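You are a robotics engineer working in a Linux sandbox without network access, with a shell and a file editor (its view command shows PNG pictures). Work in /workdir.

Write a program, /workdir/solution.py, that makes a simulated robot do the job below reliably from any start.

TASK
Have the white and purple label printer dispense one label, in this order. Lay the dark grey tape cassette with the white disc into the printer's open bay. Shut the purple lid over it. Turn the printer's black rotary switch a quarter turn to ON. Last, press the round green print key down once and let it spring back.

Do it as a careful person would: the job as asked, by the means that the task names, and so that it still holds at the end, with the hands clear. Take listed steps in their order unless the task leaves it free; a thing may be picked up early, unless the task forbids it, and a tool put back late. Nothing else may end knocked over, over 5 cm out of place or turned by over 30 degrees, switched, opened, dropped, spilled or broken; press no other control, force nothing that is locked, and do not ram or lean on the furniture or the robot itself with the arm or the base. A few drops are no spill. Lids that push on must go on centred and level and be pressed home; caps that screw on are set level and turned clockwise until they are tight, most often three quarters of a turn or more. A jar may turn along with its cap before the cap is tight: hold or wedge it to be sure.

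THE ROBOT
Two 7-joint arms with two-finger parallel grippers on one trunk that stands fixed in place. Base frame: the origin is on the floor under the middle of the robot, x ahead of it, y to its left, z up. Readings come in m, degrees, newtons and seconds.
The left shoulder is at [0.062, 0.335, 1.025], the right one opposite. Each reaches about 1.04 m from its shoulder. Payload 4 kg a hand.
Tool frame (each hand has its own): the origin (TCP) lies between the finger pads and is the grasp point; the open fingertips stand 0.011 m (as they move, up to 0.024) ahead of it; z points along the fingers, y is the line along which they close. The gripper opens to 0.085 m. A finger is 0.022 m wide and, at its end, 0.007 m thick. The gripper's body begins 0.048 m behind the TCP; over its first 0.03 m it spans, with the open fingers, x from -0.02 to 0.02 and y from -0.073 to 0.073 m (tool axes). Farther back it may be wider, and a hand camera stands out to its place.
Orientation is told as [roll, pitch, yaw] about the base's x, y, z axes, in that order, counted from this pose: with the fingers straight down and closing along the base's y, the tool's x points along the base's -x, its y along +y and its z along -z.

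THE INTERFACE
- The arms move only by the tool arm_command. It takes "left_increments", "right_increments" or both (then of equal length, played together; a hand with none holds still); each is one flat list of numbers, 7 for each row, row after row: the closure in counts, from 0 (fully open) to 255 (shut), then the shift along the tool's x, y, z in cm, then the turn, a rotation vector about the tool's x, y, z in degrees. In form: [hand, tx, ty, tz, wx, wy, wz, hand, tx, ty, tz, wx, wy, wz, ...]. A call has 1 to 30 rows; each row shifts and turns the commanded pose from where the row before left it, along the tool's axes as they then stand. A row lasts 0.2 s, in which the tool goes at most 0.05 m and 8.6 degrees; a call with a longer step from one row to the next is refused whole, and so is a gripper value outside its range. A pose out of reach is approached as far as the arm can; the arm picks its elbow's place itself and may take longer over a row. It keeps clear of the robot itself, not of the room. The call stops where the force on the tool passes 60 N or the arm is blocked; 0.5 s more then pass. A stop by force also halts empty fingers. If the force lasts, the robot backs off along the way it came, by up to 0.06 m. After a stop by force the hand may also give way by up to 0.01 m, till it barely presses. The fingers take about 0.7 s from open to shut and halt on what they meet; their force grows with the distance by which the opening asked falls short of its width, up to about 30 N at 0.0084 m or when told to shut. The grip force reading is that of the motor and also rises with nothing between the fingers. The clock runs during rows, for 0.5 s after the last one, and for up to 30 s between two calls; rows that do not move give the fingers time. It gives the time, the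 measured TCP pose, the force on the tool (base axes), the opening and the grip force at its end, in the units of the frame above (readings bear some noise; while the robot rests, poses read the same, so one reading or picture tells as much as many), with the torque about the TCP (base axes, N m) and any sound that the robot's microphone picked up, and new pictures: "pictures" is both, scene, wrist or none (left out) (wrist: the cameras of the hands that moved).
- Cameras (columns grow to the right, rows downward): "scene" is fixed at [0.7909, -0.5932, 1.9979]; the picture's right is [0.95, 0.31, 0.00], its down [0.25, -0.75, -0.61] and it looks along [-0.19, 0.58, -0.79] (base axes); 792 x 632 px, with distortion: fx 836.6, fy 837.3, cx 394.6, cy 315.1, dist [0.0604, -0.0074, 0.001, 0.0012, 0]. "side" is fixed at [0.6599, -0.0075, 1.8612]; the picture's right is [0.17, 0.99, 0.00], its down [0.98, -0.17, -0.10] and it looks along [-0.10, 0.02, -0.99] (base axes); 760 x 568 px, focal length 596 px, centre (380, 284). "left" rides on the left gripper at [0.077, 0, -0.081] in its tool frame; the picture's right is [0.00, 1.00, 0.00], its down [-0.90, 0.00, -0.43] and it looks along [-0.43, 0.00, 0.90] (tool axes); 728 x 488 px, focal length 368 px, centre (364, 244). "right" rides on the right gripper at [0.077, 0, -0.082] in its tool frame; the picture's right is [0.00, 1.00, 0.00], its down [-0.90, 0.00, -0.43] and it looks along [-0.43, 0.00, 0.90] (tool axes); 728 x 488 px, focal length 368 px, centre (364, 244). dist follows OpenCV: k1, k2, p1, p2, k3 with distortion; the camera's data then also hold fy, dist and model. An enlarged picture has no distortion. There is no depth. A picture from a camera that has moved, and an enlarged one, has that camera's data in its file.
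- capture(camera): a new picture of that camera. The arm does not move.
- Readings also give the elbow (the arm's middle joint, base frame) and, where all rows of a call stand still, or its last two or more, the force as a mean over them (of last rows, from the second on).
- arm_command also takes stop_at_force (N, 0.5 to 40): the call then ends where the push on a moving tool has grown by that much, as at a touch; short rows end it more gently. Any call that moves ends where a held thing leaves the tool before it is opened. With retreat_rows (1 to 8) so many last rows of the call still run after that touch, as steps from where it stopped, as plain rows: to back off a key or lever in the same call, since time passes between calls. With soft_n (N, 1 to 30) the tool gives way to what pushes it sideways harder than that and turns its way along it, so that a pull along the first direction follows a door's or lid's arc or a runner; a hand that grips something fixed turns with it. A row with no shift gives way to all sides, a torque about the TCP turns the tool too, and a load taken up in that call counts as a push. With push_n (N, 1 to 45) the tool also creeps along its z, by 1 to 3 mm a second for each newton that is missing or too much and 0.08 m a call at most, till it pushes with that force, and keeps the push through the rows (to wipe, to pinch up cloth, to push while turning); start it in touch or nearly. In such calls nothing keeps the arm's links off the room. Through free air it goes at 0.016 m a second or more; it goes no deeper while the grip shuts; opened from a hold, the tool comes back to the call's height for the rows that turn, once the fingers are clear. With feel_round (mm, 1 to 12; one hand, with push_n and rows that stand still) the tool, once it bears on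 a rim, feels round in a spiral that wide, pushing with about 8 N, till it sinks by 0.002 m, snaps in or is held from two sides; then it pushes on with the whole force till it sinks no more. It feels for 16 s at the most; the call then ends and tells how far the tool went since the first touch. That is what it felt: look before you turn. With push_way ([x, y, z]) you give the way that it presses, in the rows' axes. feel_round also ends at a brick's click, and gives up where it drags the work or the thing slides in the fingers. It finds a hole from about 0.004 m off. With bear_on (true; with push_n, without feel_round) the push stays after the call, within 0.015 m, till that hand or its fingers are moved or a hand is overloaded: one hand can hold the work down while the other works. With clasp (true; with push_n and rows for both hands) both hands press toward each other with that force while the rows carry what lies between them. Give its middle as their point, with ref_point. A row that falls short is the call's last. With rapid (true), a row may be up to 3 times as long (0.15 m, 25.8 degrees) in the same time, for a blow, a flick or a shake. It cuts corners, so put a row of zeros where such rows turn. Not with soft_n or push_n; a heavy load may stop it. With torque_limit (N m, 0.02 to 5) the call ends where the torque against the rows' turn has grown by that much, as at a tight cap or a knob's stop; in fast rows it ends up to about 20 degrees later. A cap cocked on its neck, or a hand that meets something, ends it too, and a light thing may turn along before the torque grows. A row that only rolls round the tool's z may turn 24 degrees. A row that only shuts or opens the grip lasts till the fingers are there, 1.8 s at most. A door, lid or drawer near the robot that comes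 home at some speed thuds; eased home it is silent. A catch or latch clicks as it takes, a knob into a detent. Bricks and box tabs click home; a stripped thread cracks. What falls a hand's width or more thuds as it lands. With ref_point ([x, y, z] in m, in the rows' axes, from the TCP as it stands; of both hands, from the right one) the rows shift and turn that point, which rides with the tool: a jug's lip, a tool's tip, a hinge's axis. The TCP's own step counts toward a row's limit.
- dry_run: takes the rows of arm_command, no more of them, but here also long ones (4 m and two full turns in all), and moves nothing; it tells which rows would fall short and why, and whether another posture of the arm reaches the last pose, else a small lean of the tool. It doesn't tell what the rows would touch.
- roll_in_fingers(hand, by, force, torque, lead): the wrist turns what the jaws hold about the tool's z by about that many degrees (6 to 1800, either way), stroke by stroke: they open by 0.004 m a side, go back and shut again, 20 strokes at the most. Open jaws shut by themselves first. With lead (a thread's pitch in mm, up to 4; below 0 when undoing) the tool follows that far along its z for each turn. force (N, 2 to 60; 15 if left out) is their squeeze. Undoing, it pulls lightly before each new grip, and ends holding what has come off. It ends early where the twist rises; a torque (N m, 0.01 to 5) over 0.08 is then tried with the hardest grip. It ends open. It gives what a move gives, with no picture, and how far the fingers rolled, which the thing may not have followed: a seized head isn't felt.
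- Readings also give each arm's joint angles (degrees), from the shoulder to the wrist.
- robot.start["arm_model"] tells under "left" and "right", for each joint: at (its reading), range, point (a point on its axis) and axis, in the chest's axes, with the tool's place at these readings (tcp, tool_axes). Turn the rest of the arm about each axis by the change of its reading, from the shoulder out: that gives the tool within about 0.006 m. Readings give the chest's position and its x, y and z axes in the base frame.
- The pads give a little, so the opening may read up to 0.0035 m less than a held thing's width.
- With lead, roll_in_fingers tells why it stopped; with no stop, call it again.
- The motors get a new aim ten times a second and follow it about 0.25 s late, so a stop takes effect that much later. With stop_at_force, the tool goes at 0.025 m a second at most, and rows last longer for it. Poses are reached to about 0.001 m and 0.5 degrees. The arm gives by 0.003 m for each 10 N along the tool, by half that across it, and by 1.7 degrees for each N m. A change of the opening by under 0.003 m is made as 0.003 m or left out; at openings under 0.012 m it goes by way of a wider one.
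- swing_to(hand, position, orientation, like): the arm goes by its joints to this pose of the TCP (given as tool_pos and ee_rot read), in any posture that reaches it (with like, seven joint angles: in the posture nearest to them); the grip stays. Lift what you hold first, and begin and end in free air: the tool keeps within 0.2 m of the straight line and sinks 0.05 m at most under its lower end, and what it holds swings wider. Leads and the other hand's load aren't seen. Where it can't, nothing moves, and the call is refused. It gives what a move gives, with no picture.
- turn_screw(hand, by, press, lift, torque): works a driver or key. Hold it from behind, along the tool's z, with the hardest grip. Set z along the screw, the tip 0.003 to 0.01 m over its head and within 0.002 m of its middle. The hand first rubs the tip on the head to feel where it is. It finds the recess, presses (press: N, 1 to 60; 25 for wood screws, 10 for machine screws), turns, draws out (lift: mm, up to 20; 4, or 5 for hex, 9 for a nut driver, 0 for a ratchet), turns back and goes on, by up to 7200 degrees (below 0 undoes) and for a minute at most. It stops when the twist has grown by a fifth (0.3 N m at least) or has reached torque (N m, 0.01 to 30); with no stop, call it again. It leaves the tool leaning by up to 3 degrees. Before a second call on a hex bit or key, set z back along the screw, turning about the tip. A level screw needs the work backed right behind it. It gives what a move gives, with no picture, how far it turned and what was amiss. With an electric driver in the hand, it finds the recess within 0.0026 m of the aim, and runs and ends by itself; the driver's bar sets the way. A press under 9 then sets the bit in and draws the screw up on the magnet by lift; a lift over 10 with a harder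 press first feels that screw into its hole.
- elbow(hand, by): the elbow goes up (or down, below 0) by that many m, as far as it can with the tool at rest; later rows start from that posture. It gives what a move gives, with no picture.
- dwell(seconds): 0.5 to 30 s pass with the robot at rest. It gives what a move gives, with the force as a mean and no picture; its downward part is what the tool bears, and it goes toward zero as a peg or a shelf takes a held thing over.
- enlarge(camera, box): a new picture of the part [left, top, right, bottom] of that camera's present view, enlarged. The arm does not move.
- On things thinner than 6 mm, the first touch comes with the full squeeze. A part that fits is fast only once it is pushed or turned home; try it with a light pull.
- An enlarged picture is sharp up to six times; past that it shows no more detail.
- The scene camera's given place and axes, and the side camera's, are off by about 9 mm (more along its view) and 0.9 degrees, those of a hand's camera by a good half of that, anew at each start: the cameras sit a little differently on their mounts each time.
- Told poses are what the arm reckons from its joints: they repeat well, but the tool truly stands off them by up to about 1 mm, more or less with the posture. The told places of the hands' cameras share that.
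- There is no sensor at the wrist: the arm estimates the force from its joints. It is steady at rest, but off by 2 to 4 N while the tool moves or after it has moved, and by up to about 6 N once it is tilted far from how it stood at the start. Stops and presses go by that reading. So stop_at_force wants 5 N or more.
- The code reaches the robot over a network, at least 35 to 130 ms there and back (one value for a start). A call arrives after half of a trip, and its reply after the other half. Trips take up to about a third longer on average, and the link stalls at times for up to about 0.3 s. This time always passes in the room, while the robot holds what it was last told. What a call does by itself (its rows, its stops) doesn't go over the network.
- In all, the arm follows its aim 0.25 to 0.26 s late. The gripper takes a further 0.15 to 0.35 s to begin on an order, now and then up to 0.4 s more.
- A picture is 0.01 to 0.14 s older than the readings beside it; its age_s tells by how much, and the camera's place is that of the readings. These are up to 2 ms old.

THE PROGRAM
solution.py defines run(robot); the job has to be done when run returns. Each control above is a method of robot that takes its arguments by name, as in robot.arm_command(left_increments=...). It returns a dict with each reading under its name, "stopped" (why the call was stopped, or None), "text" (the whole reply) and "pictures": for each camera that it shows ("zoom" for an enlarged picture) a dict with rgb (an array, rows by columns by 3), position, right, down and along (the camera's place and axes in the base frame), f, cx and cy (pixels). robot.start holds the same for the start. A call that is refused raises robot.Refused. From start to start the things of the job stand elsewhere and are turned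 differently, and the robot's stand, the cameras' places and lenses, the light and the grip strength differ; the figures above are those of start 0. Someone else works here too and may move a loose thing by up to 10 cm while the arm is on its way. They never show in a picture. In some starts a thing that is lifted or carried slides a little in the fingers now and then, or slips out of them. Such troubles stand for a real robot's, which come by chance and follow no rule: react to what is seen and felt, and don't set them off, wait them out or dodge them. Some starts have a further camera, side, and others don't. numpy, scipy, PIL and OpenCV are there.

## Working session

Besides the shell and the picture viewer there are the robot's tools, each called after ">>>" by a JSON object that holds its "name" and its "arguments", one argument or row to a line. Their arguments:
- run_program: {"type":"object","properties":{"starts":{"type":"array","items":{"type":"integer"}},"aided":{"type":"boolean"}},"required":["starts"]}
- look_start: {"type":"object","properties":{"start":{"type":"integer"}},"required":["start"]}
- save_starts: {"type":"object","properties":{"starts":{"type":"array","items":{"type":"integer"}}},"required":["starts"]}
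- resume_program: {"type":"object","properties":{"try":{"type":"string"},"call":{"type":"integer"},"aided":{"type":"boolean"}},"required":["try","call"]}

Start 0 reads:
clock: 0.0
left_tool_pos: [0.3396, 0.1624, 1.19]
left_ee_rot: [0.1, 0.0, 0.1]
left_contact_force: [0.0, 0.0, 0.0]
left_torque: [0.0, 0.0, 0.0]
left_gripper_width: 0.0853
left_gripper_force: 0.1
left_joint angles: [26.7, 2.4, -4.4, 77.7, 0.3, 100.0, 148.9]
left_elbow: [0.078, 0.327, 1.4449]
right_tool_pos: [0.3496, -0.1392, 1.1899]
right_ee_rot: [0.0, 0.0, 0.0]
right_contact_force: [0.0, 0.0, 0.0]
right_torque: [0.0, 0.0, 0.0]
right_gripper_width: 0.0853
right_gripper_force: 0.1
right_joint angles: [32.8, 5.1, -0.4, 74.7, 0.0, 100.2, 146.8]
right_elbow: [0.094, -0.3141, 1.4441]
chest position: [0.0, -0.0001, 1.0247]
chest axes: [[1.0, 0.0, 0.0], [0.0, 1.0, 0.0], [0.0, 0.0, 1.0]]
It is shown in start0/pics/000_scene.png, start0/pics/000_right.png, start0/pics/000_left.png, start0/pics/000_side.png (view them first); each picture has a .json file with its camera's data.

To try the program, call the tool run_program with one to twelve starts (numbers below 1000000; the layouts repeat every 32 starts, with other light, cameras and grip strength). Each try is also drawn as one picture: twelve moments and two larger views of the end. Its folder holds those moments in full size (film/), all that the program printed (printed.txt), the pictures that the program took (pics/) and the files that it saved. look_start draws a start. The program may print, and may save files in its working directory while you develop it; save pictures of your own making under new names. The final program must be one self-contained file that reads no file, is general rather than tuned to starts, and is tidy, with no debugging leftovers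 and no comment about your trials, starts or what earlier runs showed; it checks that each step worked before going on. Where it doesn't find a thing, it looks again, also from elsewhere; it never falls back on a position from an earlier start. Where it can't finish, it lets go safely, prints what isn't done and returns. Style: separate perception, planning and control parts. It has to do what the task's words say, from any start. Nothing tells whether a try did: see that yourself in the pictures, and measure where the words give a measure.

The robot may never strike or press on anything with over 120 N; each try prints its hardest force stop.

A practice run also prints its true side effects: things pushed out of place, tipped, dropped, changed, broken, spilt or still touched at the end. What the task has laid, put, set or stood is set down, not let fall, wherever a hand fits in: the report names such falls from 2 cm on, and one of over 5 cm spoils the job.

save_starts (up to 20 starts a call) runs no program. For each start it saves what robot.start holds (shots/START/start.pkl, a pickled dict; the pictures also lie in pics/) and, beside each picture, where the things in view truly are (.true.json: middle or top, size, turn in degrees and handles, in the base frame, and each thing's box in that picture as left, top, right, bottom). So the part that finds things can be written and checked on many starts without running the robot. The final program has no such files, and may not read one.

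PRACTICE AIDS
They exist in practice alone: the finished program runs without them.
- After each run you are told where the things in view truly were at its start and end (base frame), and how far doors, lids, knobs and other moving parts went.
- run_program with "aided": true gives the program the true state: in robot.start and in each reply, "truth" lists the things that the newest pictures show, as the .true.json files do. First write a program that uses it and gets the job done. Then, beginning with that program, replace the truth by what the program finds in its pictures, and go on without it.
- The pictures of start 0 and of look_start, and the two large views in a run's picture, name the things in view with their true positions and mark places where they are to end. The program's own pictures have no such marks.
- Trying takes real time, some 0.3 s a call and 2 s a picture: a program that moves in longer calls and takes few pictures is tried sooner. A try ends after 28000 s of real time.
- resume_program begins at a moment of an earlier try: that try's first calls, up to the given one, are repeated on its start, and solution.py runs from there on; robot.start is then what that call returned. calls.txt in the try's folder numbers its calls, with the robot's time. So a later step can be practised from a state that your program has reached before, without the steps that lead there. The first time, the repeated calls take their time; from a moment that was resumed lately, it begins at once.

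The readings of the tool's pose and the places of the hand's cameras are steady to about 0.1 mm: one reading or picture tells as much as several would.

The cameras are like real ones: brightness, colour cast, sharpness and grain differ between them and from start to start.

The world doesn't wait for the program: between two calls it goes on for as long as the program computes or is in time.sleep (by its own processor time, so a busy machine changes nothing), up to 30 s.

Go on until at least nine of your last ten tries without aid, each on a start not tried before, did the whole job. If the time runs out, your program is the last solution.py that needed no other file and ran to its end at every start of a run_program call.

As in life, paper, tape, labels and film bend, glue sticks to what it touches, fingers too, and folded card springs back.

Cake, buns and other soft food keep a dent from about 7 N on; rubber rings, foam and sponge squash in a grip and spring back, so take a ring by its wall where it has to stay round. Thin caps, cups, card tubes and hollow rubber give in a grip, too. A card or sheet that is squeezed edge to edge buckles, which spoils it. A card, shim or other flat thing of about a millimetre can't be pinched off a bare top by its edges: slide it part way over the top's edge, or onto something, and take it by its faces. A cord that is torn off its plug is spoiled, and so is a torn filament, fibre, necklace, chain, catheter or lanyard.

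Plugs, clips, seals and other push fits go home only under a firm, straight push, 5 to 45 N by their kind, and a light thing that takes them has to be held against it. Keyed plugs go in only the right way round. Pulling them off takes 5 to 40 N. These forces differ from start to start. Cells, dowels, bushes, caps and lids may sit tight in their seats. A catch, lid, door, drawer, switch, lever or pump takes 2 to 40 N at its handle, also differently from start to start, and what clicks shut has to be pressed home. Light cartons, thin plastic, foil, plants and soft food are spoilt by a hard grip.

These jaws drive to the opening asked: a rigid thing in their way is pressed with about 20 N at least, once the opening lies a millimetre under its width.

```bash
cd /workdir; ls -laR . | head -50; cat start0/pics/*.json; nproc; free -g; python3 -V; pip list 2>/dev/null
```

```text
.:
total 16
drwxr-xr-x  4 agent agent 4096 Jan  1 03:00 .
drwxr-xr-x 22 root  root  4096 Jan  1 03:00 ..
drwxr-xr-x  2 agent agent 4096 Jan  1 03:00 pics
drwxr-xr-x  3 agent agent 4096 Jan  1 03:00 start0

./pics:
total 8
drwxr-xr-x 2 agent agent 4096 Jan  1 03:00 .
drwxr-xr-x 4 agent agent 4096 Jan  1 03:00 ..

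./start0:
total 12
drwxr-xr-x 3 agent agent 4096 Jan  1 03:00 .
drwxr-xr-x 4 agent agent 4096 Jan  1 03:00 ..
drwxr-xr-x 2 agent agent 4096 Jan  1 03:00 pics

./start0/pics:
total 2188
drwxr-xr-x 2 agent agent   4096 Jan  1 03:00 .
drwxr-xr-x 3 agent agent   4096 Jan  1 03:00 ..
-rw-r--r-- 1 agent agent    193 Jan  1  1970 000_left.json
-rw-r--r-- 1 agent agent 436008 Jan  1  1970 000_left.png
-rw-r--r-- 1 agent agent    198 Jan  1  1970 000_right.json
-rw-r--r-- 1 agent agent 514710 Jan  1  1970 000_right.png
-rw-r--r-- 1 agent agent    275 Jan  1  1970 000_scene.json
-rw-r--r-- 1 agent agent 670375 Jan  1  1970 000_scene.png
-rw-r--r-- 1 agent agent    198 Jan  1  1970 000_side.json
-rw-r--r-- 1 agent agent 586737 Jan  1  1970 000_side.png
{"position": [0.2624, 0.1619, 1.2715], "right": [0.0002, 1.0, -0.0004], "down": [0.9025, 0.0, 0.4307], "along": [0.4307, -0.0005, -0.9025], "f": 368.5, "cx": 364.0, "cy": 244.0, "age_s": 0.039}{"position": [0.2726, -0.1389, 1.2709], "right": [0.0021, 1.0, -0.0014], "down": [0.9029, -0.0013, 0.4299], "along": [0.4299, -0.0022, -0.9029], "f": 368.5, "cx": 364.0, "cy": 244.0, "age_s": 0.026}{"position": [0.7909, -0.5932, 1.9979], "right": [0.9507, 0.3103, 0.0], "down": [0.2452, -0.7513, -0.6127], "along": [-0.1901, 0.5825, -0.7903], "f": 836.6, "cx": 394.6, "cy": 315.1, "fy": 837.3, "dist": [0.0604, -0.0074, 0.001, 0.0012, 0], "model": "radial", "age_s": 0.117}{"position": [0.6599, -0.0075, 1.8612], "right": [0.1662, 0.9861, 0.0], "down": [0.9808, -0.1653, -0.1032], "along": [-0.1017, 0.0171, -0.9947], "f": 595.8, "cx": 380.0, "cy": 284.0, "age_s": 0.122}2
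               total        used        free      shared  buff/cache   available
Mem:               3           0           3           0           0           3
Swap:              0           0           0
Python 3.13.15
```

View /workdir/start0/pics/000_scene.png

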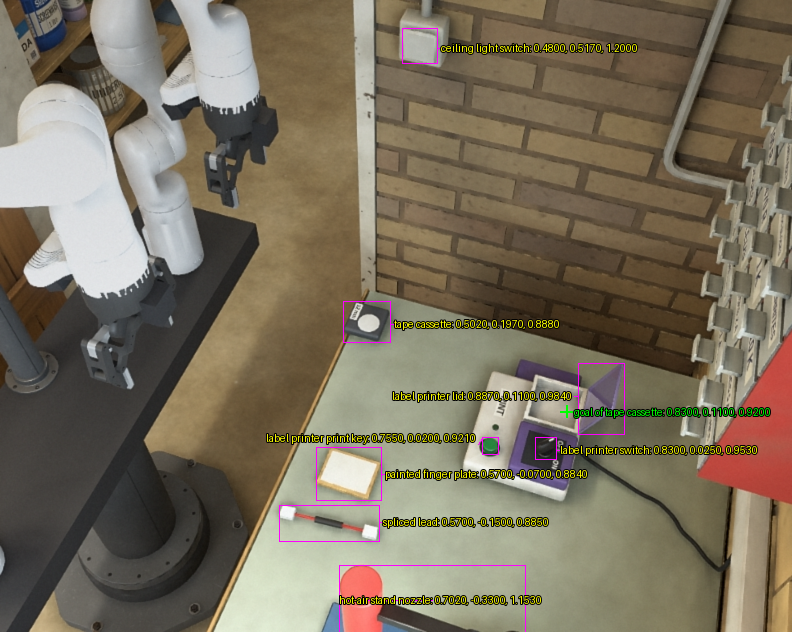

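View /workdir/start0/pics/000_side.png

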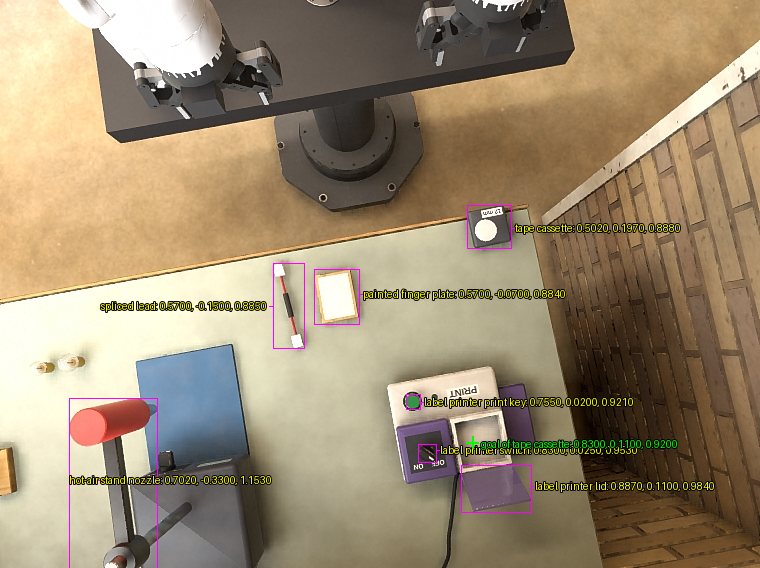

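View /workdir/start0/pics/000_right.png

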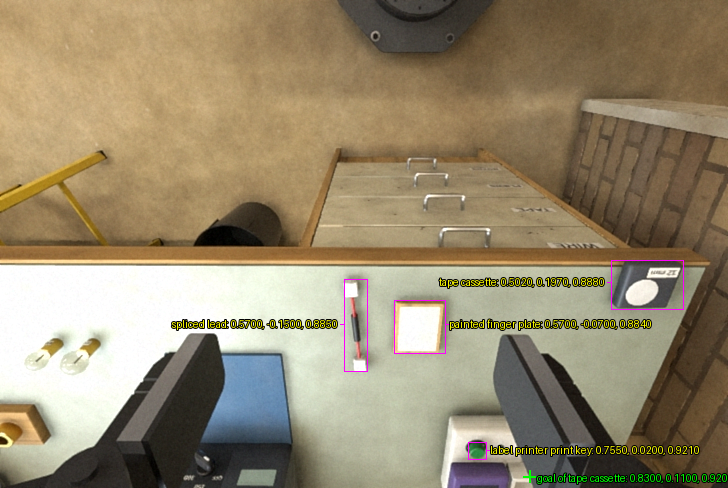

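View /workdir/start0/pics/000_left.png

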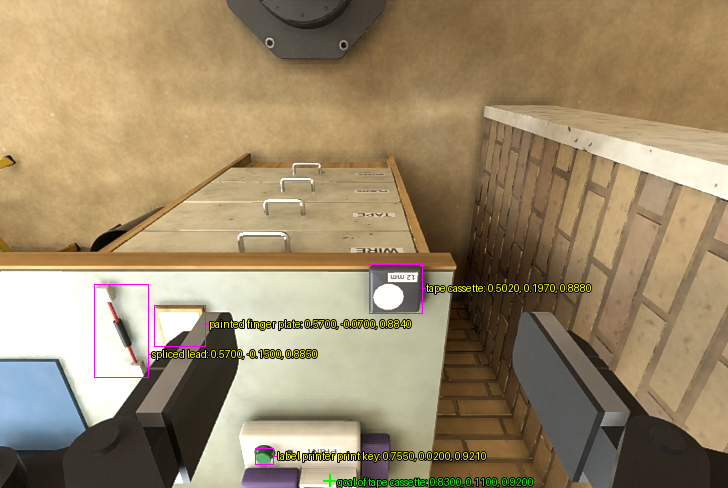

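>>> {"name": "save_starts", "arguments": {
  "starts": [0,1,2,3,4,5,6,7,8,9,10,11,12,13,14,15,16,17,18,19]
}}

```text
shots/0: start.pkl, pics/000_scene.true.json, pics/000_right.true.json, pics/000_left.true.json, pics/000_side.true.json
shots/1: start.pkl, pics/000_scene.true.json, pics/000_right.true.json, pics/000_left.true.json, pics/000_side.true.json
shots/2: start.pkl, pics/000_scene.true.json, pics/000_right.true.json, pics/000_left.true.json, pics/000_side.true.json
shots/3: start.pkl, pics/000_scene.true.json, pics/000_right.true.json, pics/000_left.true.json, pics/000_side.true.json
shots/4: start.pkl, pics/000_scene.true.json, pics/000_right.true.json, pics/000_left.true.json, pics/000_side.true.json
shots/5: start.pkl, pics/000_scene.true.json, pics/000_right.true.json, pics/000_left.true.json, pics/000_side.true.json
shots/6: start.pkl, pics/000_scene.true.json, pics/000_right.true.json, pics/000_left.true.json, pics/000_side.true.json
shots/7: start.pkl, pics/000_scene.true.json, pics/000_right.true.json, pics/000_left.true.json, pics/000_side.true.json
shots/8: start.pkl, pics/000_scene.true.json, pics/000_right.true.json, pics/000_left.true.json, pics/000_side.true.json
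shots/9: start.pkl, pics/000_scene.true.json, pics/000_right.true.json, pics/000_left.true.json, pics/000_side.true.json
shots/10: start.pkl, pics/000_scene.true.json, pics/000_right.true.json, pics/000_left.true.json, pics/000_side.true.json
shots/11: start.pkl, pics/000_scene.true.json, pics/000_right.true.json, pics/000_left.true.json, pics/000_side.true.json
shots/12: start.pkl, pics/000_scene.true.json, pics/000_right.true.json, pics/000_left.true.json, pics/000_side.true.json
shots/13: start.pkl, pics/000_scene.true.json, pics/000_right.true.json, pics/000_left.true.json, pics/000_side.true.json
shots/14: start.pkl, pics/000_scene.true.json, pics/000_right.true.json, pics/000_left.true.json, pics/000_side.true.json
shots/15: start.pkl, pics/000_scene.true.json, pics/000_right.true.json, pics/000_left.true.json, pics/000_side.true.json
shots/16: start.pkl, pics/000_scene.true.json, pics/000_right.true.json, pics/000_left.true.json, pics/000_side.true.json
shots/17: start.pkl, pics/000_scene.true.json, pics/000_right.true.json, pics/000_left.true.json, pics/000_side.true.json
shots/18: start.pkl, pics/000_scene.true.json, pics/000_right.true.json, pics/000_left.true.json, pics/000_side.true.json
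shots/19: start.pkl, pics/000_scene.true.json, pics/000_right.true.json, pics/000_left.true.json, pics/000_side.true.json
```

```bash
cd /workdir; ls shots shots/0 shots/0/pics; cat shots/0/pics/*scene*.true.json; python3 -c "
import numpy, scipy, cv2, PIL
print(numpy.__version__, scipy.__version__, cv2.__version__, PIL.__version__)
import pickle
d=pickle.load(open('shots/0/start.pkl','rb'))
for k,v in d.items():
    if k=='pictures':
        for c,p in v.items(): print(c,{a:(b.shape if a=='rgb' else b) for a,b in p.items()})
    else: print(k,repr(v))
"
```

```text
shots:
0
1
10
11
12
13
14
15
16
17
18
19
2
3
4
5
6
7
8
9

shots/0:
pics
start.pkl

shots/0/pics:
000_left.json
000_left.png
000_left.true.json
000_right.json
000_right.png
000_right.true.json
000_scene.json
000_scene.png
000_scene.true.json
000_side.json
000_side.png
000_side.true.json
{"time_s": 0.0, "things": [{"name": "tape cassette", "centre": [0.502, 0.197, 0.888], "size": [0.062, 0.062, 0.016], "yaw": -89.0, "tilt": 0, "foot_top_z": [0.88, 0.896], "box": [343, 301, 390, 342]}, {"name": "label printer cassette bay", "top": [0.83, 0.11, 0.92], "size": [0.068, 0.068], "yaw": -90.0}, {"name": "label printer lid", "centre": [0.887, 0.11, 0.984], "handles": [[0.902, 0.11, 1.025]], "moves": "turns", "axis": [0.0, 1.0, 0.0], "pivot": [0.871, 0.07, 0.942], "now": 110.0, "shut_open": [0.0, 110.0], "box": [578, 363, 624, 434]}, {"name": "label printer switch", "centre": [0.83, 0.025, 0.953], "handles": [[0.83, 0.025, 0.96]], "moves": "turns", "axis": [0.0, 0.0, -1.0], "pivot": [0.83, 0.025, 0.94], "now": 0.0, "shut_open": [0.0, 90.0], "box": [535, 437, 556, 459]}, {"name": "label printer print key", "centre": [0.755, 0.02, 0.921], "handles": [[0.755, 0.02, 0.927]], "moves": "slides", "axis": [0.0, 0.0, -1.0], "now":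 -0.0, "shut_open": [0.0, 0.005], "box": [482, 437, 498, 454]}, {"name": "spliced lead", "centre": [0.57, -0.15, 0.885], "size": [0.14, 0.016, 0.01], "yaw": 5.0, "tilt": 0, "foot_top_z": [0.88, 0.89], "box": [279, 505, 379, 541]}, {"name": "ceiling light switch", "centre": [0.48, 0.517, 1.2], "handles": [[0.48, 0.513, 1.199]], "moves": "turns", "axis": [1.0, 0.0, 0.0], "pivot": [0.48, 0.519, 1.2], "now": 7.0, "shut_open": [-7.0, 7.0], "box": [402, 28, 437, 63]}, {"name": "painted finger plate", "centre": [0.57, -0.07, 0.884], "size": [0.08, 0.06, 0.008], "yaw": 0.0, "tilt": 0, "foot_top_z": [0.88, 0.888], "box": [316, 447, 381, 500]}, {"name": "hot-air stand nozzle", "centre": [0.702, -0.33, 1.153], "handles": [[0.69, -0.33, 1.17]], "moves": "slides", "axis": [0.0, 0.0, -1.0], "now": 0.0, "shut_open": [0.0, 0.1], "box": [339, 565, 525, 636]}]}2.3.5 1.16.1 4.12.0 12.3.0
stopped None
text 'clock: 0.0\nleft_tool_pos: [0.3396, 0.1624, 1.19]\nleft_ee_rot: [0.1, 0.0, 0.1]\nleft_contact_force: [0.0, 0.0, 0.0]\nleft_torque: [0.0, 0.0, 0.0]\nleft_gripper_width: 0.0853\nleft_gripper_force: 0.1\nleft_joint angles: [26.7, 2.4, -4.4, 77.7, 0.3, 100.0, 148.9]\nleft_elbow: [0.078, 0.327, 1.4449]\nright_tool_pos: [0.3496, -0.1392, 1.1899]\nright_ee_rot: [0.0, 0.0, 0.0]\nright_contact_force: [0.0, 0.0, 0.0]\nright_torque: [0.0, 0.0, 0.0]\nright_gripper_width: 0.0853\nright_gripper_force: 0.1\nright_joint angles: [32.8, 5.1, -0.4, 74.7, 0.0, 100.2, 146.8]\nright_elbow: [0.094, -0.3141, 1.4441]\nchest position: [0.0, -0.0001, 1.0247]\nchest axes: [[1.0, 0.0, 0.0], [0.0, 1.0, 0.0], [0.0, 0.0, 1.0]]'
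clock 0.0
left_tool_pos [0.3396, 0.1624, 1.19]
left_ee_rot [0.1, 0.0, 0.1]
left_contact_force [0.0, 0.0, 0.0]
left_torque [0.0, 0.0, 0.0]
left_gripper_width 0.0853
left_gripper_force 0.1
left_joint angles [26.7, 2.4, -4.4, 77.7, 0.3, 100.0, 148.9]
left_elbow [0.078, 0.327, 1.4449]
right_tool_pos [0.3496, -0.1392, 1.1899]
right_ee_rot [0.0, 0.0, 0.0]
right_contact_force [0.0, 0.0, 0.0]
right_torque [0.0, 0.0, 0.0]
right_gripper_width 0.0853
right_gripper_force 0.1
right_joint angles [32.8, 5.1, -0.4, 74.7, 0.0, 100.2, 146.8]
right_elbow [0.094, -0.3141, 1.4441]
chest position [0.0, -0.0001, 1.0247]
chest axes [[1.0, 0.0, 0.0], [0.0, 1.0, 0.0], [0.0, 0.0, 1.0]]
scene {'position': array([ 0.7909, -0.5932,  1.9979]), 'right': array([0.9507, 0.3103, 0.    ]), 'down': array([ 0.2452, -0.7513, -0.6127]), 'along': array([-0.1901,  0.5825, -0.7903]), 'f': 836.6, 'cx': 394.6, 'cy': 315.1, 'fy': 837.3, 'dist': array([ 0.0604, -0.0074,  0.001 ,  0.0012,  0.    ]), 'model': 'radial', 'age_s': 0.117, 'rgb': (632, 792, 3)}
right {'position': array([ 0.2726, -0.1389,  1.2709]), 'right': array([ 0.0021,  1.    , -0.0014]), 'down': array([ 0.9029, -0.0013,  0.4299]), 'along': array([ 0.4299, -0.0022, -0.9029]), 'f': 368.5, 'cx': 364.0, 'cy': 244.0, 'age_s': 0.026, 'rgb': (488, 728, 3)}
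left {'position': array([0.2624, 0.1619, 1.2715]), 'right': array([ 2.e-04,  1.e+00, -4.e-04]), 'down': array([0.9025, 0.    , 0.4307]), 'along': array([ 4.307e-01, -5.000e-04, -9.025e-01]), 'f': 368.5, 'cx': 364.0, 'cy': 244.0, 'age_s': 0.039, 'rgb': (488, 728, 3)}
side {'position': array([ 0.6599, -0.0075,  1.8612]), 'right': array([0.1662, 0.9861, 0.    ]), 'down': array([ 0.9808, -0.1653, -0.1032]), 'along': array([-0.1017,  0.0171, -0.9947]), 'f': 595.8, 'cx': 380.0, 'cy': 284.0, 'age_s': 0.122, 'rgb': (568, 760, 3)}
arm_model {'left': {'at': [26.69, 2.37, -4.35, 77.7, 0.27, 99.96, 148.93], 'range': [[-175.0, 175.0], [-126.0, 126.0], [-175.0, 175.0], [2.0, 145.0], [-175.0, 175.0], [-117.0, 117.0], [-175.0, 175.0]], 'point': [[0.06, 0.33, -0.1284], [0.0624, 0.3348, 0.0], [0.0731, 0.3366, 0.2102], [0.0775, 0.3272, 0.4204], [0.2502, 0.216, 0.4564], [0.3396, 0.1621, 0.4747], [0.3395, 0.1622, 0.3072]], 'axis': [[0.0, 0.0, -1.0], [0.4492, 0.8934, 0.0], [0.037, -0.0186, 0.9991], [0.5157, 0.8568, -0.0031], [0.8442, -0.5075, 0.1726], [0.515, 0.8572, 0.0015], [0.0004, 0.0015, -1.0]], 'slides': [False, False, False, False, False, False, False], 'tcp': [0.3396, 0.1624, 0.1652], 'tool_axes': [[-1.0, -0.0012, -0.0004], [-0.0012, 1.0, 0.0015], [0.0004, 0.0015, -1.0]]}, 'right': {'at': [32.79, 5.1, -0.41, 74.74, 0.02, 100.16, 146.76], 'range': [[-175.0, 175.0], [-126.0, 126.0], [-175.0, 175.0], [2.0, 145.0], [-175.0, 175.0], [-117.0, 117.0], [-175.0, 175.0]], 'point': [[0.06, -0.33, -0.1284], [0.0629, -0.3345, 0.0], [0.0821, -0.3298, 0.2095], [0.0943, -0.3143, 0.4191], [0.2625, -0.1966, 0.4559], [0.3497, -0.1394, 0.4745], [0.3495, -0.1392, 0.3071]], 'axis': [[0.0, 0.0, 1.0], [-0.5416, 0.8406, 0.0], [-0.0747, -0.0481, -0.996], [-0.5476, 0.8368, 0.0006], [-0.8237, -0.5389, -0.1763],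 [-0.5475, 0.8368, 0.0003], [0.0002, -0.0003, 1.0]], 'slides': [False, False, False, False, False, False, False], 'tcp': [0.3495, -0.1392, 0.165], 'tool_axes': [[-1.0, 0.0007, 0.0002], [0.0007, 1.0, 0.0003], [-0.0002, 0.0003, -1.0]]}}
```

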